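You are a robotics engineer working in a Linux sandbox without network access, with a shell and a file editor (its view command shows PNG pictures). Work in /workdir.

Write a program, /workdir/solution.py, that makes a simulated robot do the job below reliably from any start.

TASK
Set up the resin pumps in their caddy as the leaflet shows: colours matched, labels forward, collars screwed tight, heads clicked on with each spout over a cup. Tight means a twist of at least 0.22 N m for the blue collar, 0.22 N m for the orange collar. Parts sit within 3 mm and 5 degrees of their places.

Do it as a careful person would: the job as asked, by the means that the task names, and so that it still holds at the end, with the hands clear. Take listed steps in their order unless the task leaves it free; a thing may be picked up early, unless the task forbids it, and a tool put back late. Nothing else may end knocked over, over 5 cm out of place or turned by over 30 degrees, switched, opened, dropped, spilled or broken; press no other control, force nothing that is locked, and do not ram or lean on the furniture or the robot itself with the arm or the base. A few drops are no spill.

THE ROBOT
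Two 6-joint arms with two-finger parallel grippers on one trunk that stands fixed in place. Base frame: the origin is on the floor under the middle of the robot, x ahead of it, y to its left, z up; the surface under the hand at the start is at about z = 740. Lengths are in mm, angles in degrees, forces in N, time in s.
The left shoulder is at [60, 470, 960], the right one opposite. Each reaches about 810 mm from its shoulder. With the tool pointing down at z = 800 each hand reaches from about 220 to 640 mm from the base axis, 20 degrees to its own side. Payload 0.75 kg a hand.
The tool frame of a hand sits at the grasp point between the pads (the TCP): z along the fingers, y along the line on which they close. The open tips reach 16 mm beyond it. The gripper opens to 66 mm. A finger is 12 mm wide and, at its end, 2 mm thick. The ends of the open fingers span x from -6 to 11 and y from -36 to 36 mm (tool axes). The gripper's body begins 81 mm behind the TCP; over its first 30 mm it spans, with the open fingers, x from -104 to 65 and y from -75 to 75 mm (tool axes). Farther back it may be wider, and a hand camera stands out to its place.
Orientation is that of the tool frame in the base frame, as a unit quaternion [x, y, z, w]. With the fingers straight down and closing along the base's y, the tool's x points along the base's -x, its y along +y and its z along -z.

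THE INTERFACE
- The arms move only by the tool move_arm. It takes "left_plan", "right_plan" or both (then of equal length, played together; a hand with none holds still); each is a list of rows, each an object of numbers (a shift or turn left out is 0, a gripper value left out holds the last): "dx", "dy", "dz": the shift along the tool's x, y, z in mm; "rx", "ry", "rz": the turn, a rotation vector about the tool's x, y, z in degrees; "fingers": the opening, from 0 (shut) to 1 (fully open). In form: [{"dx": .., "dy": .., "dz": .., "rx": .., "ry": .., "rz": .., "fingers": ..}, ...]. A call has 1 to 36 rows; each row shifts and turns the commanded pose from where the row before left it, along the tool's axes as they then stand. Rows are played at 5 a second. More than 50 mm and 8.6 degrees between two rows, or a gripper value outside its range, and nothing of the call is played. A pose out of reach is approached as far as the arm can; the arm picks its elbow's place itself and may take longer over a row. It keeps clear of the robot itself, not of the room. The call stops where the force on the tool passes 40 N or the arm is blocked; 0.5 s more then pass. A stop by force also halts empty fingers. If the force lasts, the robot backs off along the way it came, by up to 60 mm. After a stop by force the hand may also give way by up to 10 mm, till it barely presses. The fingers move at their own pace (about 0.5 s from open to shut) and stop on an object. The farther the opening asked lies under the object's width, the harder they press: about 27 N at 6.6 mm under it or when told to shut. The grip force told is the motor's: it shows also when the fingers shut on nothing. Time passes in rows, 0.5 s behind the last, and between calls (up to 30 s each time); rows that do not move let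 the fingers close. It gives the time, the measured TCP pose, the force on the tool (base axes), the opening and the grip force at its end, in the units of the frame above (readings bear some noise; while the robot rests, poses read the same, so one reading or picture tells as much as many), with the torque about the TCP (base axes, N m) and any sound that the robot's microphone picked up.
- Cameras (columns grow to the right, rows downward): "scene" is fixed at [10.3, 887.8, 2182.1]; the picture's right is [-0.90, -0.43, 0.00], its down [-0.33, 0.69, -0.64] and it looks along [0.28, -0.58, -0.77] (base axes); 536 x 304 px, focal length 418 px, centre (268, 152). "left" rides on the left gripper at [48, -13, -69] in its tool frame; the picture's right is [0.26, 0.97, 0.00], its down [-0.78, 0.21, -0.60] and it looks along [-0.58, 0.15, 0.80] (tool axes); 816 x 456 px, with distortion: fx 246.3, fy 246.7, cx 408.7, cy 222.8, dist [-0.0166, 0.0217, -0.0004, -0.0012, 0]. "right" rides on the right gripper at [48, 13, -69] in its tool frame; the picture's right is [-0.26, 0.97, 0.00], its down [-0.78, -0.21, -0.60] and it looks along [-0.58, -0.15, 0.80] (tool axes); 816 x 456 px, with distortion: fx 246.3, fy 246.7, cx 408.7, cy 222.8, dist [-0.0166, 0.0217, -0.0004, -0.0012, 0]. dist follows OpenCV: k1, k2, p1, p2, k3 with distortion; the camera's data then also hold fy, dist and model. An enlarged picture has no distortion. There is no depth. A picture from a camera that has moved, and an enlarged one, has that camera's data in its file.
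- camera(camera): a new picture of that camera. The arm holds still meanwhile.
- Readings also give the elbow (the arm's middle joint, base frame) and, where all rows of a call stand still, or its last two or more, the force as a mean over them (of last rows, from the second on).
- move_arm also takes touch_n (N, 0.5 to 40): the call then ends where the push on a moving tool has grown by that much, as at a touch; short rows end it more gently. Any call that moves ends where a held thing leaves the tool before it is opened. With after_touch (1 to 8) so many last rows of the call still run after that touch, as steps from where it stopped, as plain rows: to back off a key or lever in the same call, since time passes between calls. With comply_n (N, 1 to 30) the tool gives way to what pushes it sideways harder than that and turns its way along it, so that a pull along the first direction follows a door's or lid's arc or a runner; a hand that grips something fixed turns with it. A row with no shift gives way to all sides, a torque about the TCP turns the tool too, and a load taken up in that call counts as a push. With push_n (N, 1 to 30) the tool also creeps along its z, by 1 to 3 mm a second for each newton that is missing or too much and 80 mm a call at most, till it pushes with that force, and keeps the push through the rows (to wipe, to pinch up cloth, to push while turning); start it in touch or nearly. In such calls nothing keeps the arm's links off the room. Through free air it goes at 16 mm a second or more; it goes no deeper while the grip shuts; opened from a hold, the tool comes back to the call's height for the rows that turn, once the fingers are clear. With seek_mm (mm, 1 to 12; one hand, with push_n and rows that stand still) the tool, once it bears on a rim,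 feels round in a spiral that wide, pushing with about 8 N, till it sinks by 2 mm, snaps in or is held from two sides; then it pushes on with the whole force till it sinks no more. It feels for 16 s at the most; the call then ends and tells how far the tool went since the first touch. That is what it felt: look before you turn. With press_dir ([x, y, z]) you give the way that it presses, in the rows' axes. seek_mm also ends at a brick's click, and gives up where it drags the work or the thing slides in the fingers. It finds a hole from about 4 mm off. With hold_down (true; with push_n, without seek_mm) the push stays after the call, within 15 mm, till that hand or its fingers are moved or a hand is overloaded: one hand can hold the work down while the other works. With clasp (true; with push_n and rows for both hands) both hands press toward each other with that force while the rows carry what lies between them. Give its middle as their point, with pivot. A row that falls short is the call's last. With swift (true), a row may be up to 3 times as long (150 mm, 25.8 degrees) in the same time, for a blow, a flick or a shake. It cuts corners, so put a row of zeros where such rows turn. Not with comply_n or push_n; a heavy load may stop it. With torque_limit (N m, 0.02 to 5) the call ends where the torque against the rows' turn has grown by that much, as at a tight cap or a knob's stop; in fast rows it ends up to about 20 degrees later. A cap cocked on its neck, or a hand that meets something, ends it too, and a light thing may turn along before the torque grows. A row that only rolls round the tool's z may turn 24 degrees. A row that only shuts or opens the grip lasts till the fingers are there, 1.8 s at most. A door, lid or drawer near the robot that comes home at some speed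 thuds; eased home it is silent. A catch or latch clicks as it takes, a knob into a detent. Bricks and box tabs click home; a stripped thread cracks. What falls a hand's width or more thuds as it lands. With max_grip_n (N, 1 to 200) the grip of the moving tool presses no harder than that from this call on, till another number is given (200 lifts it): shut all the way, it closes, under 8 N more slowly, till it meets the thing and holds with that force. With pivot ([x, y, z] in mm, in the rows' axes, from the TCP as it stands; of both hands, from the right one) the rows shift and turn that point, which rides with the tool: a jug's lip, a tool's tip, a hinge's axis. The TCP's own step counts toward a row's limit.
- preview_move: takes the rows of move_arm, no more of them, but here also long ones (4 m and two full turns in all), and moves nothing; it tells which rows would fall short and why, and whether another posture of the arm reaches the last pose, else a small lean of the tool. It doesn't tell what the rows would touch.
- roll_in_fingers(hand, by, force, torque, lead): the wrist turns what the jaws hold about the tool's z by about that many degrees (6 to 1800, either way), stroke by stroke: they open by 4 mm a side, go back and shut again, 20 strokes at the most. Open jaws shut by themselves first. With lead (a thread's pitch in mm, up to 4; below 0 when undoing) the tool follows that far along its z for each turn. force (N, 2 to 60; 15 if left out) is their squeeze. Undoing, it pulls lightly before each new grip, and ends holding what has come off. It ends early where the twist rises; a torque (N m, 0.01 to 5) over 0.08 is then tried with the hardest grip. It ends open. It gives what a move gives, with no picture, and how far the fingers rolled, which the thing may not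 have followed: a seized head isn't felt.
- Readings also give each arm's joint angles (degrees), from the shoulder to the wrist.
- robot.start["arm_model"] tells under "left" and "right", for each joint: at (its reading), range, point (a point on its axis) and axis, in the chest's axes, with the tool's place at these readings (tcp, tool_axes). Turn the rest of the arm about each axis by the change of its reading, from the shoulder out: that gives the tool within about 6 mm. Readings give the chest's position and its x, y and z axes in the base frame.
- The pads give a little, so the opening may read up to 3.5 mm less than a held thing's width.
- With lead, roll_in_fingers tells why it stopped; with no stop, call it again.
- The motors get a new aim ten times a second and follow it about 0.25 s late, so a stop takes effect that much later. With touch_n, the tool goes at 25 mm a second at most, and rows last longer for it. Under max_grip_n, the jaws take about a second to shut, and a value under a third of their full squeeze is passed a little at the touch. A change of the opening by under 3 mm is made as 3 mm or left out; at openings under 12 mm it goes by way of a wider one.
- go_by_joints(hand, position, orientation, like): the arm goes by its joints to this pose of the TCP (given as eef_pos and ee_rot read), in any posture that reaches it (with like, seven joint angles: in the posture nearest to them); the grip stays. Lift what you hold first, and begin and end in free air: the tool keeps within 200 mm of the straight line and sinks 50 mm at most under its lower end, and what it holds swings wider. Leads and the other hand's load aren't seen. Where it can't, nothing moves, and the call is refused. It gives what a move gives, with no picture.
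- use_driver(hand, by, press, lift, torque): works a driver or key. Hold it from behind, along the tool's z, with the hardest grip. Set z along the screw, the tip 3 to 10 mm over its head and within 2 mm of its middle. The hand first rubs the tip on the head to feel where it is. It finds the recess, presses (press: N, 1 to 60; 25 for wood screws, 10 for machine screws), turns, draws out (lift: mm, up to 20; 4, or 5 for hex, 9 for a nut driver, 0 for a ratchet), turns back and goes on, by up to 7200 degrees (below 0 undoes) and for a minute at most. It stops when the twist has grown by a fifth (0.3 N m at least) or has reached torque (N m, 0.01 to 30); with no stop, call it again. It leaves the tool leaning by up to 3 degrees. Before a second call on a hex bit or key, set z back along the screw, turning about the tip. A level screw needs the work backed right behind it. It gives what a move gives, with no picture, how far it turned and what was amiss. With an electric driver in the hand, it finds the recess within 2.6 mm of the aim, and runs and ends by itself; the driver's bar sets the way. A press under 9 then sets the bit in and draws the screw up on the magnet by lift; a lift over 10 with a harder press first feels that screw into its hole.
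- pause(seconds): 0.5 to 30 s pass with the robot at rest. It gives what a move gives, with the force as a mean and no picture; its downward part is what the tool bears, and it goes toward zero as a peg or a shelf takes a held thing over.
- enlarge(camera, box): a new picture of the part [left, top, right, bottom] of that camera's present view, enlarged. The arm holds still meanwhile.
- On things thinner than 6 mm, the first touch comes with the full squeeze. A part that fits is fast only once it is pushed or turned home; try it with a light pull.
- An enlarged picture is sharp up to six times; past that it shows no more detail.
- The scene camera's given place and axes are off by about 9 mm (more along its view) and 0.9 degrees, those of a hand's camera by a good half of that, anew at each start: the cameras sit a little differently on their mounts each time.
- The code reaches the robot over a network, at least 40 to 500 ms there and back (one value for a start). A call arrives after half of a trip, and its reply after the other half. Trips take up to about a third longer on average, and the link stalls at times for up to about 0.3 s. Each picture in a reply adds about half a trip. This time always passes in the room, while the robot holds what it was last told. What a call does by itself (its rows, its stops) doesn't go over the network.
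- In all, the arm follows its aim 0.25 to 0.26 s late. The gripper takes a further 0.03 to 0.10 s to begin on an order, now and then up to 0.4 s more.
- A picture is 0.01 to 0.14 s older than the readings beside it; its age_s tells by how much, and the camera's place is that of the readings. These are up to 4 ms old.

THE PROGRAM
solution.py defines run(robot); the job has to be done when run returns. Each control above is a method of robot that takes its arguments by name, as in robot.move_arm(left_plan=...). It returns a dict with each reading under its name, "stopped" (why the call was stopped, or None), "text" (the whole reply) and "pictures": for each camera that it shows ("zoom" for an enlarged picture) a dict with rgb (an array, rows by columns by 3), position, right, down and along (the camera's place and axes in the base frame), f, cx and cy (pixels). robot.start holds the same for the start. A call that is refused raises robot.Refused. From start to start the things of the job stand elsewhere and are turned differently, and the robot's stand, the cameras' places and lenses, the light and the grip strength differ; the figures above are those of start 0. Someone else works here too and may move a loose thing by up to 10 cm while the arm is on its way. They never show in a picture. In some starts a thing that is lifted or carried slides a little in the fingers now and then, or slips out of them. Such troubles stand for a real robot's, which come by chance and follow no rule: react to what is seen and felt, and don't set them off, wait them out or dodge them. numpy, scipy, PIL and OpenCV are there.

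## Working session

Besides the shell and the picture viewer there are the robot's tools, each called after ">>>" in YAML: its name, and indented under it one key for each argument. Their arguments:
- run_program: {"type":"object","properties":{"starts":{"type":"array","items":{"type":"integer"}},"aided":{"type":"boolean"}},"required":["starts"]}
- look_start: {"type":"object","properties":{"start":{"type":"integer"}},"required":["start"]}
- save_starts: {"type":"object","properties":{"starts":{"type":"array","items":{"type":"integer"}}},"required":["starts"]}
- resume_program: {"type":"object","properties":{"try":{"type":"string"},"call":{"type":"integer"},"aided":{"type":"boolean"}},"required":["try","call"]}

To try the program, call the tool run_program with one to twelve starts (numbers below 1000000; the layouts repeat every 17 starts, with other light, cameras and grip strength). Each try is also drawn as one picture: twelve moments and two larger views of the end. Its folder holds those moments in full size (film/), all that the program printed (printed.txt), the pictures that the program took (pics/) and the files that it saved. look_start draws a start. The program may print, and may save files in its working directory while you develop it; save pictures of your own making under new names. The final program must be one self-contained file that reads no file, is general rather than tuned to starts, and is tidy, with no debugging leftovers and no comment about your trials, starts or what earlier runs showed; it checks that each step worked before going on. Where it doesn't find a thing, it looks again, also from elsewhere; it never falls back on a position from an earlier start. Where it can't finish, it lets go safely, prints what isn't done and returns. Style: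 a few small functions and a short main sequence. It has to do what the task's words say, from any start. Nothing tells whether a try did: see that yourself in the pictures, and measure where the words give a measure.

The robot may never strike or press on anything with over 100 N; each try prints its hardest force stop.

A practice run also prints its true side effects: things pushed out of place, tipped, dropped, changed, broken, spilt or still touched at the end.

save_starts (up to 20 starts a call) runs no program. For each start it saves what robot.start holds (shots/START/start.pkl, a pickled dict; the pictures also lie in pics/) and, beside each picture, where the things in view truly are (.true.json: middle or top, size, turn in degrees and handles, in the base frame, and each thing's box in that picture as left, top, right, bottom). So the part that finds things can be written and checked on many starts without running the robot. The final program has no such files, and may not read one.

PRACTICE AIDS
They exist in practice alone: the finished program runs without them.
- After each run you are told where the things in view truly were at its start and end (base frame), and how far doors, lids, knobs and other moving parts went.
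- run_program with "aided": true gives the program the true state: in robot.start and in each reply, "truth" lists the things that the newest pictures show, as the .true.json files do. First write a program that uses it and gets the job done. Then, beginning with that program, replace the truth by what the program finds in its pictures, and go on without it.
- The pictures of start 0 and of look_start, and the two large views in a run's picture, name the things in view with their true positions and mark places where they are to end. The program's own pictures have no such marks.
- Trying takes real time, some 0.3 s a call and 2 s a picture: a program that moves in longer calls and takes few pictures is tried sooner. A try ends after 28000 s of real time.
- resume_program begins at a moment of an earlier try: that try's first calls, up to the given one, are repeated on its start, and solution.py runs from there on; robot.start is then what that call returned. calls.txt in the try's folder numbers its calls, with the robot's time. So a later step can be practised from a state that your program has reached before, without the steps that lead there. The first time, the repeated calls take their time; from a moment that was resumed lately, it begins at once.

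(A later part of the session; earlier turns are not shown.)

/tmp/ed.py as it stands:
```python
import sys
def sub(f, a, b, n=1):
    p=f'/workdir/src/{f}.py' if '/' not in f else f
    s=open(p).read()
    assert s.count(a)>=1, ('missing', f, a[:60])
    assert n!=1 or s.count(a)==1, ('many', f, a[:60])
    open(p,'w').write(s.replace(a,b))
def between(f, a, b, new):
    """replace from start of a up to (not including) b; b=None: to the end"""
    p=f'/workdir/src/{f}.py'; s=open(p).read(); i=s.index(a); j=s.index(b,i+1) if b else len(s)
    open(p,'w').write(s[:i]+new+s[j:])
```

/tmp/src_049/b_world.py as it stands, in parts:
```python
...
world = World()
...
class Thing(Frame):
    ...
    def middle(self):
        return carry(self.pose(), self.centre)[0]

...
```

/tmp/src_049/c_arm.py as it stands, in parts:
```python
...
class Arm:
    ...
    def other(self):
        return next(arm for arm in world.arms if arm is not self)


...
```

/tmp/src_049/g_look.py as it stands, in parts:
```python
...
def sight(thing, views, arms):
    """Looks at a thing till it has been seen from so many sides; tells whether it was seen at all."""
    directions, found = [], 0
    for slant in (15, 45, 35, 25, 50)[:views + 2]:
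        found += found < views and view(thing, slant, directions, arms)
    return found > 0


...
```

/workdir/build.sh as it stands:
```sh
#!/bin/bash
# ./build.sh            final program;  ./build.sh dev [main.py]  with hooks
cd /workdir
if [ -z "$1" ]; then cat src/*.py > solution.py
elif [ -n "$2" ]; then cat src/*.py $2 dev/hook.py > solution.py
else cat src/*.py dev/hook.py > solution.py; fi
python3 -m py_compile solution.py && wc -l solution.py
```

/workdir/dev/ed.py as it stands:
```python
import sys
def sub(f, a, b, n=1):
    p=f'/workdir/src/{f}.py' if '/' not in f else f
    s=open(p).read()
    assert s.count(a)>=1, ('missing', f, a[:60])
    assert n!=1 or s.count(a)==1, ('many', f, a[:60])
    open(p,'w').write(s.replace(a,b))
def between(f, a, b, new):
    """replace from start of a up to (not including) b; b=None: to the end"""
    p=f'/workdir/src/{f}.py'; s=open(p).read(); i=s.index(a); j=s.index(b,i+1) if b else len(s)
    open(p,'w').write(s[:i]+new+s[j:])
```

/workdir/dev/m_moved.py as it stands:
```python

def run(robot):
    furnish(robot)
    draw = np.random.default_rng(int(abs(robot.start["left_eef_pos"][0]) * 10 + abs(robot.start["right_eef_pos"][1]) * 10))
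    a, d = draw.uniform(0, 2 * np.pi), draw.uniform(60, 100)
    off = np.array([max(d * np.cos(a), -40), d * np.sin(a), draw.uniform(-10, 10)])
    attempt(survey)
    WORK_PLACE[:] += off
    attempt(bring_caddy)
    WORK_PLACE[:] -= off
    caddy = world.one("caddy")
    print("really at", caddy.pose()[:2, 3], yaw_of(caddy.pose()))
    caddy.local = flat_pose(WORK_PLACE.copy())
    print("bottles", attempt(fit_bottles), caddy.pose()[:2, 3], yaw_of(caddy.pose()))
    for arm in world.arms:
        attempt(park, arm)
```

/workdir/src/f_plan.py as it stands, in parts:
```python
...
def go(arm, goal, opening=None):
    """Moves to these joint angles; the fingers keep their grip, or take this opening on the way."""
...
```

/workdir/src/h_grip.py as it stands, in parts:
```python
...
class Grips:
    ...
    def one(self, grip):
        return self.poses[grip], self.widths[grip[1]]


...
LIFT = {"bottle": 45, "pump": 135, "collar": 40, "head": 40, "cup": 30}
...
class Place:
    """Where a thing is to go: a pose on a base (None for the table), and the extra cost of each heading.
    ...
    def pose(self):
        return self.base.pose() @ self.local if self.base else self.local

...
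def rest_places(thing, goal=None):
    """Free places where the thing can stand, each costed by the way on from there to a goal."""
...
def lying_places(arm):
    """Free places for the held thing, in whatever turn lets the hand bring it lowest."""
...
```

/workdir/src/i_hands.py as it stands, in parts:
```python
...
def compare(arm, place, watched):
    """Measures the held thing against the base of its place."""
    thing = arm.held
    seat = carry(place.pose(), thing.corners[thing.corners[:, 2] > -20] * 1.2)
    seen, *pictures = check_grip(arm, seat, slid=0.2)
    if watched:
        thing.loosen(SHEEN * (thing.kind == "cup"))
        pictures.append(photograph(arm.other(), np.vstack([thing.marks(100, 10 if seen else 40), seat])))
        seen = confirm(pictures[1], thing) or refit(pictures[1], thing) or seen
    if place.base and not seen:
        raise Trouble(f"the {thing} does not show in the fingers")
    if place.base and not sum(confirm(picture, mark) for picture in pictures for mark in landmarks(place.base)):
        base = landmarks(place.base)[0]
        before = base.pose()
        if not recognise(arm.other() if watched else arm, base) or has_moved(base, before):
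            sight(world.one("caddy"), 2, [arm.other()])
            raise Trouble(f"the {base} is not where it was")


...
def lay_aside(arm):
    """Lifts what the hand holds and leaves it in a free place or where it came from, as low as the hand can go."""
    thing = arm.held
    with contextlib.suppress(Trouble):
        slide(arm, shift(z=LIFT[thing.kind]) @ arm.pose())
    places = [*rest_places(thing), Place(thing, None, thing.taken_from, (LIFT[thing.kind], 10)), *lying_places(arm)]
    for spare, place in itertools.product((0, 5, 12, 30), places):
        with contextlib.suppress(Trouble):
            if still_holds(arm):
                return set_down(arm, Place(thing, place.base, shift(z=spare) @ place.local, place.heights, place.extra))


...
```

>>> run_program:
  starts: [5106,5107,5108,5109,5110,5111,5112,5114]
  aided: true

```text
start 5106: the program ran to its end; ended at 601 s after 309 calls; force stops 0; side effects: none; picture: runs/052_start5106/film.png
truly, at the start (base frame, mm): pump caddy middle [576.0, -98.0, 760.0], turned 84.0 degrees; square resin bottle middle [550.0, 118.0, 812.0], turned -60.0 degrees; blue pump middle [595.0, -391.0, 830.0], turned -93.0 degrees; dosing cup middle [451.0, 126.0, 769.0], turned 10.0 degrees; square hardener bottle middle [617.0, 224.0, 812.0], turned -111.0 degrees; orange pump middle [599.0, -311.0, 830.0], turned -93.0 degrees; dosing cup middle [448.0, 220.0, 769.0], turned -8.0 degrees; blue collar middle [535.0, -282.0, 757.0], turned -93.0 degrees; blue pump head middle [501.0, -366.0, 758.0], turned 99.0 degrees; orange collar middle [400.0, -409.0, 754.0], turned -21.0 degrees; orange pump head middle [506.0, -443.0, 755.0], turned -63.0 degrees; pump board middle [522.0,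 -347.0, 806.0], turned -93.0 degrees; bottle board middle [517.0, 140.0, 744.0], turned -92.0 degrees
truly, at the end (base frame, mm): pump caddy middle [320.0, -77.0, 760.0], turned -178.0 degrees; square resin bottle middle [376.0, -103.0, 820.0], turned -177.0 degrees; blue pump middle [595.0, -392.0, 830.0], turned -92.0 degrees; dosing cup middle [451.0, 126.0, 769.0], turned 10.0 degrees; square hardener bottle middle [266.0, -107.0, 820.0], turned -178.0 degrees; orange pump middle [599.0, -312.0, 830.0], turned -92.0 degrees; dosing cup middle [448.0, 220.0, 769.0], turned -8.0 degrees; blue collar middle [535.0, -284.0, 757.0], turned -93.0 degrees; blue pump head middle [502.0, -367.0, 758.0], turned 100.0 degrees; orange collar middle [400.0, -410.0, 754.0], turned -23.0 degrees; orange pump head middle [507.0, -445.0, 755.0], turned -63.0 degrees; pump board middle [522.0, -349.0, 806.0], turned -93.0 degrees
really at [ 397.4 -111. ] -176.6160880999077
the caddy is not where it was
bottles True [323.8 -78.1] -178.34028590109875

start 5107: the program ran to its end; ended at 696 s after 373 calls; force stops 0; side effects: none; picture: runs/052_start5107/film.png
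truly, at the start (base frame, mm): pump caddy middle [518.0, -95.0, 760.0], turned -90.0 degrees; square resin bottle middle [618.0, 80.0, 812.0], turned 1.0 degrees; blue pump middle [593.0, -394.0, 830.0], turned -86.0 degrees; dosing cup middle [474.0, 147.0, 769.0], turned -172.0 degrees; square hardener bottle middle [571.0, 215.0, 812.0], turned -114.0 degrees; orange pump middle [588.0, -314.0, 830.0], turned -86.0 degrees; dosing cup middle [457.0, 255.0, 769.0], turned -179.0 degrees; blue collar middle [625.0, -253.0, 753.0], turned -168.0 degrees; blue pump head middle [537.0, -407.0, 758.0], turned 180.0 degrees; orange collar middle [401.0, -379.0, 755.0], turned 128.0 degrees; orange pump head middle [454.0, -493.0, 753.0], turned -16.0 degrees; pump board middle [516.0, -359.0, 806.0], turned -86.0 degrees; bottle board middle [538.0, 168.0, 744.0], turned -91.0 degrees
truly, at the end (base frame, mm): pump caddy middle [338.0, -83.0, 760.0], turned -180.0 degrees; square resin bottle middle [394.0, -110.0, 820.0], turned -180.0 degrees; blue pump middle [593.0, -394.0, 830.0], turned -86.0 degrees; dosing cup middle [474.0, 147.0, 769.0], turned -172.0 degrees; square hardener bottle middle [284.0, -112.0, 820.0], turned -180.0 degrees; orange pump middle [588.0, -314.0, 830.0], turned -86.0 degrees; dosing cup middle [457.0, 255.0, 769.0], turned -179.0 degrees; blue collar middle [625.0, -253.0, 753.0], turned -168.0 degrees; blue pump head middle [537.0, -407.0, 758.0], turned 180.0 degrees; orange collar middle [401.0, -379.0, 755.0], turned 128.0 degrees; orange pump head middle [454.0, -493.0, 753.0], turned -16.0 degrees; pump board middle [516.0, -359.0, 806.0], turned -86.0 degrees
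really at [ 410.3 -119. ] 171.8801913077489
the caddy is not where it was
bottles True [335.6 -82.9] -179.61910710874488

start 5108: the program ran to its end; ended at 763 s after 434 calls; force stops 0; side effects: none; picture: runs/052_start5108/film.png
truly, at the start (base frame, mm): pump caddy middle [518.0, -95.0, 760.0], turned -90.0 degrees; square resin bottle middle [599.0, 62.0, 812.0], turned 76.0 degrees; blue pump middle [587.0, -401.0, 830.0], turned -91.0 degrees; dosing cup middle [472.0, 66.0, 769.0], turned -104.0 degrees; square hardener bottle middle [531.0, 345.0, 768.0], turned -89.0 degrees; orange pump middle [589.0, -321.0, 830.0], turned -91.0 degrees; dosing cup middle [371.0, 258.0, 756.0], turned -96.0 degrees; blue collar middle [406.0, -361.0, 757.0], turned -135.0 degrees; blue pump head middle [514.0, -354.0, 768.0], turned -118.0 degrees; orange collar middle [465.0, -260.0, 757.0], turned 126.0 degrees; orange pump head middle [427.0, -524.0, 752.0], turned 102.0 degrees; bottle board middle [518.0, 150.0, 744.0], turned -90.0 degrees; pump board middle [513.0, -359.0, 806.0], turned -91.0 degrees
truly, at the end (base frame, mm): pump caddy middle [353.0, -90.0, 760.0], turned 176.0 degrees; square resin bottle middle [407.0, -121.0, 820.0], turned 176.0 degrees; blue pump middle [587.0, -401.0, 830.0], turned -91.0 degrees; dosing cup middle [472.0, 66.0, 769.0], turned -104.0 degrees; square hardener bottle middle [297.0, -114.0, 820.0], turned 176.0 degrees; orange pump middle [589.0, -321.0, 830.0], turned -91.0 degrees; dosing cup middle [371.0, 258.0, 756.0], turned -96.0 degrees; blue collar middle [406.0, -361.0, 757.0], turned -135.0 degrees; blue pump head middle [514.0, -354.0, 768.0], turned -118.0 degrees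; orange collar middle [463.0, -263.0, 757.0], turned 127.0 degrees; orange pump head middle [427.0, -524.0, 752.0], turned 102.0 degrees; pump board middle [513.0, -359.0, 806.0], turned -91.0 degrees
really at [422.3 -62.5] 170.31557464421127
the caddy is not where it was
bottles True [353.2 -90.6] 176.29244538226547

start 5109: the program ran to its end; ended at 692 s after 336 calls; force stops 0; side effects: none; picture: runs/052_start5109/film.png
truly, at the start (base frame, mm): pump caddy middle [584.0, -39.0, 760.0], turned 20.0 degrees; square resin bottle middle [550.0, 172.0, 812.0], turned 172.0 degrees; blue pump middle [632.0, -344.0, 830.0], turned -97.0 degrees; dosing cup middle [442.0, 242.0, 756.0], turned 117.0 degrees; square hardener bottle middle [651.0, 312.0, 809.0], turned -133.0 degrees; orange pump middle [641.0, -265.0, 830.0], turned -97.0 degrees; dosing cup middle [523.0, 307.0, 769.0], turned -54.0 degrees; blue collar middle [466.0, -394.0, 754.0], turned -111.0 degrees; blue pump head middle [535.0, -278.0, 771.0], turned 83.0 degrees; orange collar middle [462.0, -236.0, 757.0], turned 99.0 degrees; orange pump head middle [500.0, -330.0, 758.0], turned -127.0 degrees; pump board middle [562.0, -296.0, 806.0], turned -97.0 degrees
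truly, at the end (base frame, mm): pump caddy middle [330.0, -68.0, 760.0], turned -179.0 degrees; square resin bottle middle [386.0, -95.0, 820.0], turned -179.0 degrees; blue pump middle [637.0, -352.0, 830.0], turned -93.0 degrees; dosing cup middle [442.0, 242.0, 756.0], turned 117.0 degrees; square hardener bottle middle [274.0, -97.0, 820.0], turned -179.0 degrees; orange pump middle [640.0, -273.0, 830.0], turned -93.0 degrees; dosing cup middle [523.0, 307.0, 769.0], turned -54.0 degrees; blue collar middle [472.0, -417.0, 753.0], turned -109.0 degrees; blue pump head middle [536.0, -292.0, 771.0], turned 87.0 degrees; orange collar middle [460.0, -256.0, 757.0], turned 103.0 degrees; orange pump head middle [503.0, -347.0, 758.0], turned -124.0 degrees; pump board middle [563.0, -309.0, 806.0], turned -93.0 degrees
really at [325.3 -23.7] -178.41747773368928
the caddy is not where it was
bottles True [326.2 -68.7] -178.79961227056765

start 5110: the program ran to its end; ended at 556 s after 348 calls; force stops 0; side effects: none; picture: runs/052_start5110/film.png
truly, at the start (base frame, mm): pump caddy middle [547.0, -99.0, 760.0], turned -93.0 degrees; square resin bottle middle [470.0, 165.0, 812.0], turned -145.0 degrees; blue pump middle [589.0, -403.0, 830.0], turned -86.0 degrees; dosing cup middle [405.0, 74.0, 769.0], turned 103.0 degrees; square hardener bottle middle [552.0, 252.0, 812.0], turned 139.0 degrees; orange pump middle [584.0, -323.0, 830.0], turned -86.0 degrees; dosing cup middle [438.0, 281.0, 756.0], turned -168.0 degrees; blue collar middle [619.0, -269.0, 754.0], turned -168.0 degrees; blue pump head middle [412.0, -385.0, 758.0], turned 19.0 degrees; orange collar middle [399.0, -290.0, 757.0], turned 70.0 degrees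; orange pump head middle [558.0, -497.0, 753.0], turned 20.0 degrees; pump board middle [512.0, -368.0, 806.0], turned -86.0 degrees; bottle board middle [501.0, 157.0, 744.0], turned -80.0 degrees
truly, at the end (base frame, mm): pump caddy middle [346.0, -78.0, 760.0], turned 179.0 degrees; square resin bottle middle [401.0, -107.0, 820.0], turned 178.0 degrees; blue pump middle [589.0, -403.0, 830.0], turned -86.0 degrees; dosing cup middle [405.0, 74.0, 769.0], turned 103.0 degrees; square hardener bottle middle [291.0, -105.0, 820.0], turned 179.0 degrees; orange pump middle [584.0, -323.0, 830.0], turned -86.0 degrees; dosing cup middle [438.0, 281.0, 756.0], turned -168.0 degrees; blue collar middle [619.0, -269.0, 754.0], turned -168.0 degrees; blue pump head middle [412.0, -385.0, 758.0], turned 19.0 degrees; orange collar middle [399.0, -290.0, 757.0], turned 70.0 degrees; orange pump head middle [558.0, -497.0, 753.0], turned 20.0 degrees; pump board middle [512.0, -368.0, 806.0], turned -86.0 degrees
really at [297.8 -32.7] 173.1182985770472
the caddy is not where it was
bottles True [346.9 -77.2] 179.07732144041447

start 5111: the program ran to its end; ended at 522 s after 318 calls; force stops 0; side effects: none; picture: runs/052_start5111/film.png
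truly, at the start (base frame, mm): pump caddy middle [570.0, -106.0, 760.0], turned -90.0 degrees; square resin bottle middle [579.0, 102.0, 812.0], turned -85.0 degrees; blue pump middle [595.0, -378.0, 830.0], turned -85.0 degrees; dosing cup middle [474.0, 111.0, 769.0], turned -56.0 degrees; square hardener bottle middle [495.0, 236.0, 812.0], turned 156.0 degrees; orange pump middle [588.0, -298.0, 830.0], turned -85.0 degrees; dosing cup middle [415.0, 212.0, 769.0], turned -12.0 degrees; blue collar middle [402.0, -257.0, 754.0], turned -13.0 degrees; blue pump head middle [368.0, -458.0, 752.0], turned -138.0 degrees; orange collar middle [602.0, -443.0, 755.0], turned 12.0 degrees; orange pump head middle [515.0, -401.0, 769.0], turned -64.0 degrees; pump board middle [516.0, -344.0, 806.0], turned -85.0 degrees; bottle board middle [507.0, 137.0, 744.0], turned -94.0 degrees; leaflet middle [762.0, -18.0, 873.0], turned -89.0 degrees
truly, at the end (base frame, mm): pump caddy middle [323.0, -71.0, 760.0], turned -180.0 degrees; square resin bottle middle [377.0, -100.0, 820.0], turned -180.0 degrees; blue pump middle [592.0, -386.0, 830.0], turned -86.0 degrees; dosing cup middle [474.0, 111.0, 769.0], turned -56.0 degrees; square hardener bottle middle [267.0, -100.0, 820.0], turned 180.0 degrees; orange pump middle [586.0, -307.0, 830.0], turned -85.0 degrees; dosing cup middle [415.0, 212.0, 769.0], turned -12.0 degrees; blue collar middle [400.0, -259.0, 754.0], turned -19.0 degrees; blue pump head middle [368.0, -458.0, 752.0], turned -138.0 degrees; orange collar middle [600.0, -454.0, 754.0], turned 15.0 degrees; orange pump head middle [513.0, -408.0, 769.0], turned -64.0 degrees; pump board middle [515.0, -352.0, 806.0], turned -86.0 degrees
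really at [ 398.5 -116.9] -176.5800779014443
the caddy is not where it was
bottles True [328.6 -73.4] -179.60975725212242

start 5112: the program ran to its end; ended at 584 s after 329 calls; force stops 0; side effects: none; picture: runs/052_start5112/film.png
truly, at the start (base frame, mm): pump caddy middle [535.0, -36.0, 760.0], turned -26.0 degrees; square resin bottle middle [582.0, 136.0, 812.0], turned -72.0 degrees; blue pump middle [616.0, -315.0, 830.0], turned -90.0 degrees; dosing cup middle [378.0, 155.0, 756.0], turned 98.0 degrees; square hardener bottle middle [642.0, 384.0, 768.0], turned -25.0 degrees; orange pump middle [616.0, -235.0, 830.0], turned -90.0 degrees; dosing cup middle [500.0, 252.0, 769.0], turned 73.0 degrees; blue collar middle [551.0, -210.0, 757.0], turned -90.0 degrees; blue pump head middle [512.0, -260.0, 771.0], turned 90.0 degrees; orange collar middle [460.0, -204.0, 757.0], turned -122.0 degrees; orange pump head middle [525.0, -361.0, 753.0], turned 148.0 degrees; bottle board middle [518.0, 200.0, 744.0], turned -90.0 degrees; pump board middle [541.0, -275.0, 806.0], turned -90.0 degrees
truly, at the end (base frame, mm): pump caddy middle [349.0, -97.0, 760.0], turned -178.0 degrees; square resin bottle middle [406.0, -123.0, 820.0], turned -178.0 degrees; blue pump middle [616.0, -320.0, 830.0], turned -88.0 degrees; dosing cup middle [378.0, 155.0, 756.0], turned 98.0 degrees; square hardener bottle middle [296.0, -127.0, 820.0], turned -177.0 degrees; orange pump middle [612.0, -241.0, 830.0], turned -88.0 degrees; dosing cup middle [500.0, 252.0, 769.0], turned 73.0 degrees; blue collar middle [547.0, -218.0, 757.0], turned -88.0 degrees; blue pump head middle [510.0, -269.0, 771.0], turned 92.0 degrees; orange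 collar middle [456.0, -215.0, 757.0], turned -120.0 degrees; orange pump head middle [526.0, -370.0, 753.0], turned 150.0 degrees; pump board middle [539.0, -283.0, 806.0], turned -88.0 degrees; bottle board middle [518.0, 200.0, 744.0], turned -90.0 degrees
the right arm cannot go straight there
really at [410.3 -36.9] -179.7504769004068
the caddy is not where it was
bottles True [352.3 -90.6] -177.0853604328016

start 5114: the program ran to its end; ended at 735 s after 437 calls; force stops 1, the hardest at 40 N; side effects: none; picture: runs/052_start5114/film.png
truly, at the start (base frame, mm): pump caddy middle [564.0, -98.0, 760.0], turned -110.0 degrees; square resin bottle middle [593.0, 119.0, 812.0], turned -13.0 degrees; blue pump middle [605.0, -387.0, 830.0], turned -81.0 degrees; dosing cup middle [407.0, 82.0, 769.0], turned -62.0 degrees; square hardener bottle middle [604.0, 245.0, 812.0], turned 53.0 degrees; orange pump middle [593.0, -308.0, 830.0], turned -81.0 degrees; dosing cup middle [499.0, 251.0, 769.0], turned 75.0 degrees; blue collar middle [544.0, -366.0, 757.0], turned 169.0 degrees; blue pump head middle [619.0, -442.0, 753.0], turned 125.0 degrees; orange collar middle [456.0, -304.0, 757.0], turned -81.0 degrees; orange pump head middle [463.0, -448.0, 758.0], turned -112.0 degrees; bottle board middle [505.0, 155.0, 744.0], turned -88.0 degrees; pump board middle [525.0, -359.0, 806.0], turned -81.0 degrees
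truly, at the end (base frame, mm): pump caddy middle [336.0, -81.0, 760.0], turned 178.0 degrees; square resin bottle middle [390.0, -110.0, 820.0], turned 178.0 degrees; blue pump middle [605.0, -387.0, 830.0], turned -81.0 degrees; dosing cup middle [405.0, 104.0, 769.0], turned -66.0 degrees; square hardener bottle middle [280.0, -107.0, 820.0], turned 178.0 degrees; orange pump middle [593.0, -308.0, 830.0], turned -81.0 degrees; dosing cup middle [511.0, 265.0, 769.0], turned 70.0 degrees; blue collar middle [544.0, -366.0, 757.0], turned 169.0 degrees; blue pump head middle [619.0, -442.0, 753.0], turned 125.0 degrees; orange collar middle [456.0, -304.0, 757.0], turned -81.0 degrees; orange pump head middle [463.0, -448.0, 758.0], turned -112.0 degrees; pump board middle [525.0, -359.0, 806.0], turned -81.0 degrees
really at [348.3  11.3] 169.65175686679058
the caddy is not where it was
bottles True [338.7 -77.8] 178.4770652110721
```

```bash
cd /workdir; dev/brief 052
```

```text
052_start5106 [151] !! set_down the caddy is not where it was; calls 309 drags 3
052_start5107 [163] !! set_down the caddy is not where it was; [196] STOP  arm was blocked; the commanded pose is now the measured one; [322] replan blue bottle  8; calls 371 drags 4
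052_start5108 [79] STOP  arm was blocked; the commanded pose is now the measured one; [93] STOP  arm was blocked; the commanded pose is now the measured one; [174] replan orange bottle  8; [196] !! set_down the caddy is not where it was; [232] STOP  arm was blocked; the commanded pose is now the measured one; [349] replan bottle  8; [384] replan blue bottle  8; calls 432 drags 5
052_start5109 [103] LEFT; [122] STOP  arm was blocked; the commanded pose is now the measured one; [183] !! set_down the caddy is not where it was; calls 336 drags 5
052_start5110 [83] STOP  arm was blocked; the commanded pose is now the measured one; [160] !! set_down the caddy is not where it was; [190] !! set_down the blue bottle does not go into its place; calls 348 drags 4
052_start5111 [157] !! set_down the caddy is not where it was; calls 318 drags 3
052_start5112 [109] !! let_go the right arm cannot go straight there; [156] !! set_down the caddy is not where it was; [193] STOP  arm was blocked; the commanded pose is now the measured one; calls 329 drags 4
052_start5114 [78] LEFT; [94] LEFT; [174] replan blue bottle  8; [199] !! set_down the caddy is not where it was; [228] STOP at 40 N; [363] replan bottle  8; [394] replan orange bottle  8; calls 437 drags 6
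```

```bash
cd /workdir; W=150 dev/lg 052_start5110 152 205; echo; W=150 dev/lg 052_start5112 100 116
```

```text
[152] right 19 [202.5, -138.2, 876.3] F [-0.1, -5.1, 2.7] w 65.6 
[153] PIC 61 right f 554
[154] PIC 62 right f 248
[155] right 29 [414.3, -223.9, 838.6] F [-7.7, -2.2, 3.2] w 65.6 
[156] PIC 63 right f 666
[157] PIC 64 right f 282
[158] right 12 [322.5, -239.9, 831.8] F [3.6, 1.0, -5.5] w 65.6 
[159] PIC 65 right f 470
[160] PIC 66 right f 331
[160] !! set_down the caddy is not where it was
[160] !! install the caddy is not where it was
[160] >> recover
[161] left 7 [385.1, -108.4, 963.6] F [-0.3, -2.7, -9.5] w 24.5 
[161] >> set_down left 
[162] right 14 [268.1, -481.1, 997.5] F [0.6, 1.3, -4.9] w 65.6 
[163] left 24 [248.1, 51.6, 893.7] F [-6.0, 4.9, -1.1] w 24.5 
[164] PIC 67 left f 401
[164] blue bottle q 0.79 seen 0.62 chi 0 [-2.3 2.2 -2.9] tilt 1/2 yaw -105/75
[165] left 4 [243.3, 52.1, 890.9] F [1.4, -0.6, -2.1] w 24.5 
[166] PIC 68 left f 401
[166] blue bottle q 0.79 seen 0.62 chi 0 [-2.2 2.4 -2.9] tilt 0/0 yaw -105/75
[167] left 5 [245.4, 49.0, 881.5] F [-3.3, 6.0, 9.7] w 24.5 
[168] left 4 [244.9, 49.5, 879.6] F [-0.6, 4.3, 15.2] w 24.3 
[169] left 5 [243.7, 50.9, 879.7] F [1.1, -1.0, -1.3] w 24.3 
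[170] left 3 [242.1, 53.1, 881.2] F [6.1, -5.6, -9.8] w 24.1 
[171] PIC 69 left f 401
[171] blue bottle q 0.79 seen 0.61 chi 2 [-2.5 2.4 -2.8] tilt 0/0 yaw -106/74
[172] left 3 [243.4, 51.7, 887.7] F [6.4, -7.5, -8.6] w 24.1 
[173] PIC 70 left f 394
[173] blue bottle q 0.78 seen 0.61 chi 0 [-1.6 2. -3. ] tilt 0/0 yaw -105/75
[174] left 5 [245.6, 49.2, 879.8] F [-5.5, 6.8, 8.3] w 24.1 
[175] left 4 [246.4, 48.9, 879.5] F [-2.0, 6.7, 18.7] w 24.1 
[176] left 5 [244.5, 48.0, 879.8] F [6.6, -5.5, -3.7] w 24.1 
[177] left 3 [241.4, 55.2, 878.5] F [5.5, -6.7, -9.1] w 24.1 
[178] PIC 71 left f 394
[178] blue bottle q 0.78 seen 0.61 chi 0 [-2.4 2. -2.8] tilt 3/2 yaw -106/74
[179] left 4 [243.2, 51.3, 887.1] F [4.0, -4.7, -9.5] w 24.1 
[180] PIC 72 left f 389
[180] blue bottle q 0.78 seen 0.61 chi 0 [-1.8 2.4 -2.6] tilt 0/0 yaw -105/75
[181] left 6 [246.4, 48.0, 879.5] F [-6.8, 6.8, 9.7] w 24.1 
[182] left 4 [246.5, 47.8, 879.3] F [3.0, 2.8, 16.0] w 24.1 
[183] left 5 [244.5, 48.7, 879.8] F [6.9, -5.5, -3.5] w 24.1 
[184] left 3 [241.6, 54.6, 879.5] F [4.4, -4.7, -8.4] w 24.1 
[185] PIC 73 left f 389
[185] blue bottle q 0.78 seen 0.61 chi 0 [-2. 2. -3.1] tilt 1/1 yaw -106/74
[186] left 4 [243.8, 50.6, 887.5] F [5.7, -2.7, -8.5] w 24.1 
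[187] PIC 74 left f 391
[187] blue bottle q 0.78 seen 0.61 chi 0 [-2.4 2.2 -3. ] tilt 0/1 yaw -105/75
[188] left 6 [244.2, 46.7, 879.7] F [-4.7, 8.7, 14.2] w 23.5 
[189] left 4 [243.4, 47.9, 879.4] F [2.3, 0.2, 18.2] w 23.5 
[190] left 5 [241.7, 52.1, 875.4] F [3.9, -3.3, -4.6] w 23.3 
[190] !! set_down the blue bottle does not go into its place
[190] >> set_down left 
[191] left 6 [249.1, 115.6, 883.1] F [0.0, -1.3, -9.1] w 23.3 
[192] PIC 75 left f 391
[192] blue bottle q 0.81 seen 0.54 chi 14 [-3.2 2.9 -2.1] tilt 1/1 yaw -125/54
[193] left 3 [245.2, 114.0, 888.5] F [7.7, -5.7, -9.1] w 23.3 
[194] PIC 76 left f 382
[194] blue bottle q 0.82 seen 0.55 chi 0 [-2.7 2. -3. ] tilt 0/1 yaw -121/59
[195] left 6 [244.6, 114.8, 865.1] F [-2.5, 1.5, -0.2] w 23.3 
[196] left 4 [247.2, 113.5, 869.8] F [-0.1, -1.1, -8.5] w 23.3 
[197] PIC 77 left f 382
[197] blue bottle q 0.81 seen 0.55 chi 0 [-2.6 2. -2.6] tilt 0/1 yaw -120/60
[197] fine [-1.1 1. -3. ] z 751.4
[198] left 3 [247.7, 113.5, 867.2] F [-4.8, 2.5, 0.4] w 23.3 
[198] fine [-1.5 0.5 -3. ] z 748.9
[199] left 3 [247.0, 113.7, 864.2] F [-3.7, 3.1, -0.1] w 23.3 
[199] fine [-0.5 -0.1 -3. ] z 745.9
[200] left 3 [246.9, 114.2, 860.4] F [-4.3, 4.0, -0.3] w 23.3 
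[200] fine [-0.1 -0.7 -3. ] z 742.1
[201] left 3 [246.6, 114.1, 857.5] F [-4.6, 3.0, 1.2] w 23.3 
[201] fine [0.1 0.1 -3. ] z 739.2
[202] left 3 [246.8, 113.5, 856.1] F [-6.5, 4.5, 2.5] w 23.3 
[202] << ease_down -2.2
[202] >> let_go left 44.5
[203] left 2 [246.8, 113.5, 856.1] F [-2.7, 0.8, 0.3] w 44.4 
[204] left 6 [281.8, 138.3, 874.5] F [-0.9, 0.0, -4.4] w 44.4 
[204] >> locate caddy 1
[205] left 13 [270.6, 480.5, 1001.5] F [5.8, -1.3, 2.6] w 44.4 

[100] right 5 [504.3, -42.3, 777.8] F [-9.3, -9.9, 1.8] w 66.1 
[100] fine [0.3 -1.1 -0.1] z 779.6
[101] right 3 [505.5, -43.0, 777.8] F [-9.4, -9.2, 2.7] w 66.1 
[102] right 2 {'max_grip_n': 200} [505.7, -43.2, 777.9] F [-6.3, -5.4, 3.0] w 53.6 
[103] right 16 [498.4, -63.4, 783.0] F [1.5, -1.9, 1.8] w 58.9 
[104] right 13 [478.9, -77.3, 787.0] F [-6.4, -13.9, 4.5] w 62.3 
[105] right 19 [420.3, -81.2, 788.9] F [14.7, 5.3, 0.6] w 64.2 
[106] right 6 [414.1, -81.3, 788.9] F [2.8, -12.4, 8.9] w 63.8 
[107] right 7 [412.6, -81.1, 788.7] F [4.6, -12.7, 2.8] w 63.5 
[108] right 6 {'comply_n': 1} [412.6, -79.6, 788.2] F [7.0, -5.6, 4.6] w 61.2 
[108] >> let_go right 66.0
[109] right 2 [410.9, -79.1, 788.2] F [0.3, -12.7, 4.4] w 65.4 
[109] !! let_go the right arm cannot go straight there
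[109] !! drag_caddy the right arm cannot go straight there
[109] !! bring_caddy the right arm cannot go straight there
[109] >> recover
[109] >> locate caddy 1
[110] right 8 [360.2, -14.6, 929.6] F [8.3, 14.5, 1.3] w 66.1 
[111] PIC 41 right f 566
[111] caddy q 0.89 seen 0.90 chi 1 [2.2 8.2 -0. ] tilt 0/0 yaw -180/179
[111] >> bring_caddy
[111] >> drag_caddy caddy 1.0
[111] >> locate caddy 1 
[112] right 3 [381.6, -31.2, 941.7] F [6.7, 9.0, -0.1] w 66.1 
[113] PIC 42 right f 546
[113] caddy q 0.93 seen 0.95 chi 0 [2.3 8.3 -0. ] tilt 0/0 yaw -180/179
[113] >> locate rack 1
[114] right 9 [517.6, -246.2, 1011.1] F [11.8, 6.7, 1.7] w 66.1 
[115] PIC 43 right f 518
[115] rack q 0.98 seen 0.64 chi 2 [8.3 10. -0.3] tilt 0/0 yaw -87/-88
[115] >> locate orange head 1
[116] right 9 [525.3, -394.4, 835.0] F [1.7, 0.5, 2.3] w 66.1 
```

```bash
cd /workdir; python3 - <<'P'
import sys; sys.path.insert(0,'dev')
from ed import *
sub('i_hands','''            sight(world.one("caddy"), 2, [arm.other()])
''','')
sub('i_hands','''    """Lifts what the hand holds and leaves it in a free place or where it came from, as low as the hand can go."""
    thing = arm.held
''','''    """Leaves what the hand holds in a free place far from the caddy or where it came from, as low as the hand can go."""
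    thing, caddy = arm.held, world.one("caddy")
''')
sub('i_hands','''    places = [*rest_places(thing), Place(thing, None, thing.taken_from, (LIFT[thing.kind], 10)), *lying_places(arm)]
''','''    places = sorted(rest_places(thing), key=lambda place: -norm(place.pose()[:3, 3] - caddy.middle()))
    places += [Place(thing, None, thing.taken_from, (LIFT[thing.kind], 10)), *lying_places(arm)]
''')
P
diff -r src /tmp/src_049; ./build.sh dev dev/m_moved.py
```

```text
diff -r src/i_hands.py /tmp/src_049/i_hands.py
309,310c309,310
<     """Leaves what the hand holds in a free place far from the caddy or where it came from, as low as the hand can go."""
<     thing, caddy = arm.held, world.one("caddy")
---
>     """Lifts what the hand holds and leaves it in a free place or where it came from, as low as the hand can go."""
>     thing = arm.held
313,314c313
<     places = sorted(rest_places(thing), key=lambda place: -norm(place.pose()[:3, 3] - caddy.middle()))
<     places += [Place(thing, None, thing.taken_from, (LIFT[thing.kind], 10)), *lying_places(arm)]
---
>     places = [*rest_places(thing), Place(thing, None, thing.taken_from, (LIFT[thing.kind], 10)), *lying_places(arm)]
322c321
<     """Empties the hands after a step has gone wrong, and sees whether the caddy has been moved."""
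---
>     """Empties the hands after a step has gone wrong."""
332d330
<     locate(world.one("caddy"), 1)
diff -r src/z_main.py /tmp/src_049/z_main.py
14,18c14
<     """Sets the bottles in their pockets; if someone has moved the empty caddy, it is first drawn back."""
<     bottles, strayed = world.all("bottle"), norm(world.one("caddy").pose()[:2, 3] - WORK_PLACE[:2])
<     if strayed > 40 and all(bottle.known and not bottle.parent for bottle in bottles):
<         bring_caddy()
<     for bottle in sorted(bottles, key=lambda bottle: bottle.middle()[0]):
---
>     for bottle in sorted(world.all("bottle"), key=lambda bottle: bottle.middle()[0]):
2610 solution.py
```

>>> run_program:
  starts: [5110,5105,5113,5115,5116,5100,5101,5102]
  aided: true

```text
start 5110: the program ran to its end; ended at 544 s after 335 calls; force stops 1, the hardest at 40 N; side effects: none; picture: runs/053_start5110/film.png
truly, at the start (base frame, mm): pump caddy middle [547.0, -99.0, 760.0], turned -93.0 degrees; square resin bottle middle [470.0, 165.0, 812.0], turned -145.0 degrees; blue pump middle [589.0, -403.0, 830.0], turned -86.0 degrees; dosing cup middle [405.0, 74.0, 769.0], turned 103.0 degrees; square hardener bottle middle [552.0, 252.0, 812.0], turned 139.0 degrees; orange pump middle [584.0, -323.0, 830.0], turned -86.0 degrees; dosing cup middle [438.0, 281.0, 756.0], turned -168.0 degrees; blue collar middle [619.0, -269.0, 754.0], turned -168.0 degrees; blue pump head middle [412.0, -385.0, 758.0], turned 19.0 degrees; orange collar middle [399.0, -290.0, 757.0], turned 70.0 degrees; orange pump head middle [558.0, -497.0, 753.0], turned 20.0 degrees; pump board middle [512.0, -368.0, 806.0], turned -86.0 degrees; bottle board middle [501.0, 157.0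, 744.0], turned -80.0 degrees
truly, at the end (base frame, mm): pump caddy middle [336.0, -76.0, 760.0], turned -179.0 degrees; square resin bottle middle [391.0, -104.0, 820.0], turned -180.0 degrees; blue pump middle [589.0, -403.0, 830.0], turned -86.0 degrees; dosing cup middle [405.0, 74.0, 769.0], turned 103.0 degrees; square hardener bottle middle [281.0, -105.0, 820.0], turned -179.0 degrees; orange pump middle [584.0, -323.0, 830.0], turned -86.0 degrees; dosing cup middle [438.0, 281.0, 756.0], turned -168.0 degrees; blue collar middle [619.0, -269.0, 754.0], turned -168.0 degrees; blue pump head middle [412.0, -385.0, 758.0], turned 19.0 degrees; orange collar middle [399.0, -290.0, 757.0], turned 70.0 degrees; orange pump head middle [558.0, -497.0, 753.0], turned 20.0 degrees; pump board middle [512.0, -368.0, 806.0], turned -86.0 degrees
really at [310.  -41.4] 168.76807126861462
the caddy is not where it was
bottles True [336.2 -75.1] -179.07741030802507

start 5105: the program ran to its end; ended at 563 s after 322 calls; force stops 0; side effects: none; picture: runs/053_start5105/film.png
truly, at the start (base frame, mm): pump caddy middle [518.0, -95.0, 760.0], turned -90.0 degrees; square resin bottle middle [664.0, 181.0, 768.0], turned -8.0 degrees; blue pump middle [570.0, -397.0, 830.0], turned -88.0 degrees; dosing cup middle [460.0, 141.0, 769.0], turned 104.0 degrees; square hardener bottle middle [470.0, 251.0, 812.0], turned -117.0 degrees; orange pump middle [568.0, -317.0, 830.0], turned -88.0 degrees; dosing cup middle [563.0, 91.0, 769.0], turned 45.0 degrees; blue collar middle [520.0, -268.0, 757.0], turned -35.0 degrees; blue pump head middle [378.0, -377.0, 752.0], turned 174.0 degrees; orange collar middle [609.0, -450.0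, 754.0], turned 21.0 degrees; orange pump head middle [441.0, -513.0, 752.0], turned -67.0 degrees; pump board middle [494.0, -359.0, 806.0], turned -88.0 degrees; bottle board middle [467.0, 161.0, 744.0], turned -71.0 degrees
truly, at the end (base frame, mm): pump caddy middle [325.0, -71.0, 760.0], turned -180.0 degrees; square resin bottle middle [381.0, -99.0, 820.0], turned -180.0 degrees; blue pump middle [570.0, -397.0, 830.0], turned -88.0 degrees; dosing cup middle [460.0, 141.0, 769.0], turned 104.0 degrees; square hardener bottle middle [271.0, -100.0, 820.0], turned -180.0 degrees; orange pump middle [568.0, -317.0, 830.0], turned -88.0 degrees; dosing cup middle [563.0, 91.0, 769.0], turned 45.0 degrees; blue collar middle [520.0, -268.0, 757.0], turned -35.0 degrees; blue pump head middle [378.0, -377.0, 752.0], turned 174.0 degrees; orange collar middle [609.0, -450.0, 754.0], turned 21.0 degrees; orange pump head middle [441.0, -513.0, 752.0], turned -67.0 degrees; pump board middle [494.0, -359.0, 806.0], turned -88.0 degrees
really at [ 387.6 -112.9] 174.3185042712134
the caddy is not where it was
bottles True [322.1 -71.9] 179.67616019821386

start 5113: the program ran to its end; ended at 572 s after 337 calls; force stops 0; side effects: none; picture: runs/053_start5113/film.png
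truly, at the start (base frame, mm): pump caddy middle [541.0, -92.0, 760.0], turned -98.0 degrees; square resin bottle middle [488.0, 94.0, 812.0], turned 40.0 degrees; blue pump middle [595.0, -388.0, 830.0], turned -89.0 degrees; dosing cup middle [540.0, 197.0, 769.0], turned -46.0 degrees; square hardener bottle middle [626.0, 258.0, 812.0], turned 126.0 degrees; orange pump middle [593.0, -308.0, 830.0], turned -89.0 degrees; dosing cup middle [390.0, 258.0, 756.0], turned -87.0 degrees; blue collar middle [399.0, -403.0, 754.0], turned 63.0 degrees; blue pump head middle [478.0, -346.0, 758.0], turned 170.0 degrees; orange collar middle [455.0, -263.0, 757.0], turned 99.0 degrees; orange pump head middle [562.0, -456.0, 755.0], turned 55.0 degrees; bottle board middle [539.0, 169.0, 744.0], turned -85.0 degrees; pump board middle [519.0, -350.0, 806.0], turned -89.0 degrees
truly, at the end (base frame, mm): pump caddy middle [334.0, -76.0, 760.0], turned 176.0 degrees; square resin bottle middle [387.0, -108.0, 820.0], turned 176.0 degrees; blue pump middle [595.0, -388.0, 830.0], turned -89.0 degrees; dosing cup middle [541.0, 197.0, 769.0], turned -46.0 degrees; square hardener bottle middle [277.0, -101.0, 820.0], turned 176.0 degrees; orange pump middle [593.0, -308.0, 830.0], turned -89.0 degrees; dosing cup middle [390.0, 258.0, 756.0], turned -87.0 degrees; blue collar middle [399.0, -403.0, 754.0], turned 63.0 degrees; blue pump head middle [478.0, -346.0, 758.0], turned 170.0 degrees; orange collar middle [455.0, -263.0, 757.0], turned 99.0 degrees; orange pump head middle [562.0, -456.0, 755.0], turned 55.0 degrees; pump board middle [519.0, -350.0, 806.0], turned -89.0 degrees
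really at [ 389.3 -146.9] 171.8416514105982
the left arm was stopped: stopped in row 24 (left hand): the held thing left the tool; the commanded pose is now the measured one
the caddy is not where it was
bottles True [333.1 -76.6] 176.70466101862385

start 5115: the program ran to its end; ended at 837 s after 395 calls; force stops 0; side effects: none; picture: runs/053_start5115/film.png
truly, at the start (base frame, mm): pump caddy middle [517.0, -94.0, 760.0], turned -91.0 degrees; square resin bottle middle [668.0, 106.0, 791.0], turned -91.0 degrees; blue pump middle [603.0, -383.0, 830.0], turned -90.0 degrees; dosing cup middle [484.0, 243.0, 769.0], turned -18.0 degrees; square hardener bottle middle [614.0, 188.0, 812.0], turned -86.0 degrees; orange pump middle [602.0, -303.0, 830.0], turned -90.0 degrees; dosing cup middle [531.0, 63.0, 769.0], turned -89.0 degrees; blue collar middle [635.0, -234.0, 753.0], turned -159.0 degrees; blue pump head middle [357.0, -311.0, 752.0], turned 144.0 degrees; orange collar middle [592.0, -436.0, 757.0], turned 109.0 degrees; orange pump head middle [505.0, -456.0, 752.0], turned 31.0 degrees; pump board middle [528.0, -343.0, 806.0], turned -90.0 degrees; bottle board middle [505.0, 146.0, 744.0], turned -88.0 degrees
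truly, at the end (base frame, mm): pump caddy middle [337.0, -78.0, 760.0], turned 172.0 degrees; square resin bottle middle [388.0, -113.0, 820.0], turned 172.0 degrees; blue pump middle [603.0, -383.0, 830.0], turned -89.0 degrees; dosing cup middle [482.0, 244.0, 769.0], turned -19.0 degrees; square hardener bottle middle [279.0, -99.0, 820.0], turned 172.0 degrees; orange pump middle [602.0, -303.0, 830.0], turned -89.0 degrees; dosing cup middle [664.0, -134.0, 761.0], turned 159.0 degrees; blue collar middle [635.0, -234.0, 753.0], turned -160.0 degrees; blue pump head middle [357.0, -311.0, 752.0], turned 144.0 degrees; orange collar middle [593.0, -436.0, 757.0], turned 109.0 degrees; orange pump head middle [505.0, -456.0, 752.0], turned 31.0 degrees; pump board middle [528.0, -344.0, 806.0], turned -89.0 degrees
really at [376.  -38.9] 173.78128181030144
the caddy is not where it was
the fingers did not get hold of the blue bottle
the blue bottle is not where it was
bottles True [341.4 -74.8] 172.44764023484132

start 5116: the program ran to its end; ended at 477 s after 282 calls; force stops 0; side effects: none; picture: runs/053_start5116/film.png
truly, at the start (base frame, mm): pump caddy middle [503.0, -78.0, 760.0], turned 170.0 degrees; square resin bottle middle [496.0, 193.0, 812.0], turned -126.0 degrees; blue pump middle [624.0, -395.0, 830.0], turned -92.0 degrees; dosing cup middle [516.0, 83.0, 769.0], turned -123.0 degrees; square hardener bottle middle [590.0, 238.0, 812.0], turned -140.0 degrees; orange pump middle [626.0, -315.0, 830.0], turned -92.0 degrees; dosing cup middle [384.0, 135.0, 756.0], turned -75.0 degrees; blue collar middle [559.0, -343.0, 757.0], turned -42.0 degrees; blue pump head middle [391.0, -250.0, 752.0], turned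 -18.0 degrees; orange collar middle [432.0, -375.0, 754.0], turned -140.0 degrees; orange pump head middle [510.0, -446.0, 754.0], turned 43.0 degrees; bottle board middle [525.0, 152.0, 744.0], turned -92.0 degrees; pump board middle [550.0, -353.0, 806.0], turned -92.0 degrees
truly, at the end (base frame, mm): pump caddy middle [339.0, -78.0, 760.0], turned 175.0 degrees; square resin bottle middle [390.0, -111.0, 820.0], turned 174.0 degrees; blue pump middle [624.0, -395.0, 830.0], turned -92.0 degrees; dosing cup middle [516.0, 83.0, 769.0], turned -123.0 degrees; square hardener bottle middle [281.0, -101.0, 820.0], turned 175.0 degrees; orange pump middle [626.0, -315.0, 830.0], turned -92.0 degrees; dosing cup middle [384.0, 135.0, 756.0], turned -75.0 degrees; blue collar middle [559.0, -343.0, 757.0], turned -42.0 degrees; blue pump head middle [391.0, -250.0, 752.0], turned -18.0 degrees; orange collar middle [432.0, -375.0, 754.0], turned -140.0 degrees; orange pump head middle [510.0, -446.0, 754.0], turned 43.0 degrees; pump board middle [550.0, -353.0, 806.0], turned -92.0 degrees
really at [ 408.1 -133.5] 162.9636532705808
the caddy is not where it was
bottles True [338.5 -78.6] 174.5759586983337

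start 5100: the program ran to its end; ended at 689 s after 351 calls; force stops 0; side effects: none; picture: runs/053_start5100/film.png
truly, at the start (base frame, mm): pump caddy middle [482.0, -96.0, 760.0], turned -165.0 degrees; square resin bottle middle [627.0, 121.0, 812.0], turned -43.0 degrees; blue pump middle [621.0, -404.0, 830.0], turned -87.0 degrees; dosing cup middle [490.0, 149.0, 769.0], turned -107.0 degrees; square hardener bottle middle [512.0, 238.0, 812.0], turned -83.0 degrees; orange pump middle [616.0, -324.0, 830.0], turned -87.0 degrees; dosing cup middle [399.0, 273.0, 756.0], turned 65.0 degrees; blue collar middle [421.0, -298.0, 754.0], turned 157.0 degrees; blue pump head middle [514.0, -355.0, 771.0], turned 93.0 degrees; orange collar middle [432.0, -445.0, 755.0], turned 174.0 degrees; orange pump head middle [537.0, -470.0, 753.0], turned -111.0 degrees; bottle board middle [531.0, 173.0, 744.0], turned -97.0 degrees; pump board middle [544.0, -368.0, 806.0], turned -87.0 degrees
truly, at the end (base frame, mm): pump caddy middle [338.0, -68.0, 760.0], turned -179.0 degrees; square resin bottle middle [393.0, -94.0, 820.0], turned -178.0 degrees; blue pump middle [621.0, -404.0, 830.0], turned -87.0 degrees; dosing cup middle [490.0, 149.0, 769.0], turned -107.0 degrees; square hardener bottle middle [284.0, -97.0, 820.0], turned -179.0 degrees; orange pump middle [616.0, -324.0, 830.0], turned -87.0 degrees; dosing cup middle [399.0, 273.0, 756.0], turned 65.0 degrees; blue collar middle [421.0, -298.0, 754.0], turned 157.0 degrees; blue pump head middle [514.0, -355.0, 771.0], turned 93.0 degrees; orange collar middle [432.0, -445.0, 755.0], turned 174.0 degrees; orange pump head middle [537.0, -470.0, 753.0], turned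 -111.0 degrees; pump board middle [544.0, -368.0, 806.0], turned -87.0 degrees
the caddy is not where it was
really at [310.4 -38.3] -177.56348989967637
the caddy is not where it was
bottles True [336.3 -72.3] -179.2684660478475

start 5101: the program ran to its end; ended at 667 s after 335 calls; force stops 1, the hardest at 40 N; side effects: none; picture: runs/053_start5101/film.png
truly, at the start (base frame, mm): pump caddy middle [535.0, -86.0, 760.0], turned -87.0 degrees; square resin bottle middle [691.0, 128.0, 768.0], turned -94.0 degrees; blue pump middle [540.0, -423.0, 830.0], turned -98.0 degrees; dosing cup middle [372.0, 95.0, 756.0], turned 79.0 degrees; square hardener bottle middle [417.0, 208.0, 812.0], turned 36.0 degrees; orange pump middle [551.0, -343.0, 830.0], turned -98.0 degrees; dosing cup middle [494.0, 193.0, 769.0], turned 168.0 degrees; blue collar middle [495.0, -413.0, 757.0], turned -9.0 degrees; blue pump head middle [327.0, -396.0, 753.0], turned -77.0 degrees; orange collar middle [400.0, -319.0, 757.0], turned 132.0 degrees; orange pump head middle [399.0, -522.0, 752.0], turned -107.0 degrees; bottle board middle [516.0, 150.0, 744.0], turned -91.0 degrees; pump board middle [471.0, -373.0, 806.0], turned -98.0 degrees
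truly, at the end (base frame, mm): pump caddy middle [342.0, -65.0, 760.0], turned 179.0 degrees; square resin bottle middle [397.0, -93.0, 820.0], turned 179.0 degrees; blue pump middle [540.0, -423.0, 830.0], turned -98.0 degrees; dosing cup middle [371.0, 108.0, 756.0], turned 89.0 degrees; square hardener bottle middle [286.0, -92.0, 820.0], turned 179.0 degrees; orange pump middle [551.0, -343.0, 830.0], turned -98.0 degrees; dosing cup middle [490.0, 185.0, 769.0], turned -172.0 degrees; blue collar middle [495.0, -413.0, 757.0], turned -9.0 degrees; blue pump head middle [327.0, -396.0, 753.0], turned -77.0 degrees; orange collar middle [400.0, -319.0, 757.0], turned 132.0 degrees; orange pump head middle [399.0, -522.0, 752.0], turned -107.0 degrees; pump board middle [471.0, -373.0, 806.0], turned -98.0 degrees
really at [321.    9.8] -170.52431001465487
the caddy is not where it was
bottles True [334.8 -61.9] 179.3548077145516

start 5102: the program ran to its end; ended at 548 s after 321 calls; force stops 0; side effects: none; picture: runs/053_start5102/film.png
truly, at the start (base frame, mm): pump caddy middle [625.0, -94.0, 760.0], turned -103.0 degrees; square resin bottle middle [670.0, 126.0, 812.0], turned 176.0 degrees; blue pump middle [643.0, -387.0, 830.0], turned -93.0 degrees; dosing cup middle [456.0, 58.0, 769.0], turned -93.0 degrees; square hardener bottle middle [609.0, 238.0, 812.0], turned -110.0 degrees; orange pump middle [647.0, -308.0, 830.0], turned -93.0 degrees; dosing cup middle [497.0, 142.0, 769.0], turned 81.0 degrees; blue collar middle [634.0, -446.0, 757.0], turned 133.0 degrees; blue pump head middle [501.0, -327.0, 758.0], turned -123.0 degrees; orange collar middle [459.0, -250.0, 754.0], turned -85.0 degrees; orange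 pump head middle [558.0, -413.0, 758.0], turned 108.0 degrees; pump board middle [570.0, -343.0, 806.0], turned -93.0 degrees
truly, at the end (base frame, mm): pump caddy middle [343.0, -70.0, 760.0], turned 180.0 degrees; square resin bottle middle [398.0, -99.0, 820.0], turned -180.0 degrees; blue pump middle [643.0, -387.0, 830.0], turned -93.0 degrees; dosing cup middle [456.0, 58.0, 769.0], turned -93.0 degrees; square hardener bottle middle [289.0, -99.0, 820.0], turned 180.0 degrees; orange pump middle [647.0, -308.0, 830.0], turned -93.0 degrees; dosing cup middle [497.0, 142.0, 769.0], turned 81.0 degrees; blue collar middle [634.0, -446.0, 757.0], turned 133.0 degrees; blue pump head middle [501.0, -327.0, 758.0], turned -123.0 degrees; orange collar middle [459.0, -250.0, 754.0], turned -85.0 degrees; orange pump head middle [558.0, -413.0, 758.0], turned 108.0 degrees; pump board middle [570.0, -343.0, 806.0], turned -93.0 degrees
really at [302.8 -41.5] -179.94594082148825
the caddy is not where it was
bottles True [340.  -74.3] 179.5031053695355
```

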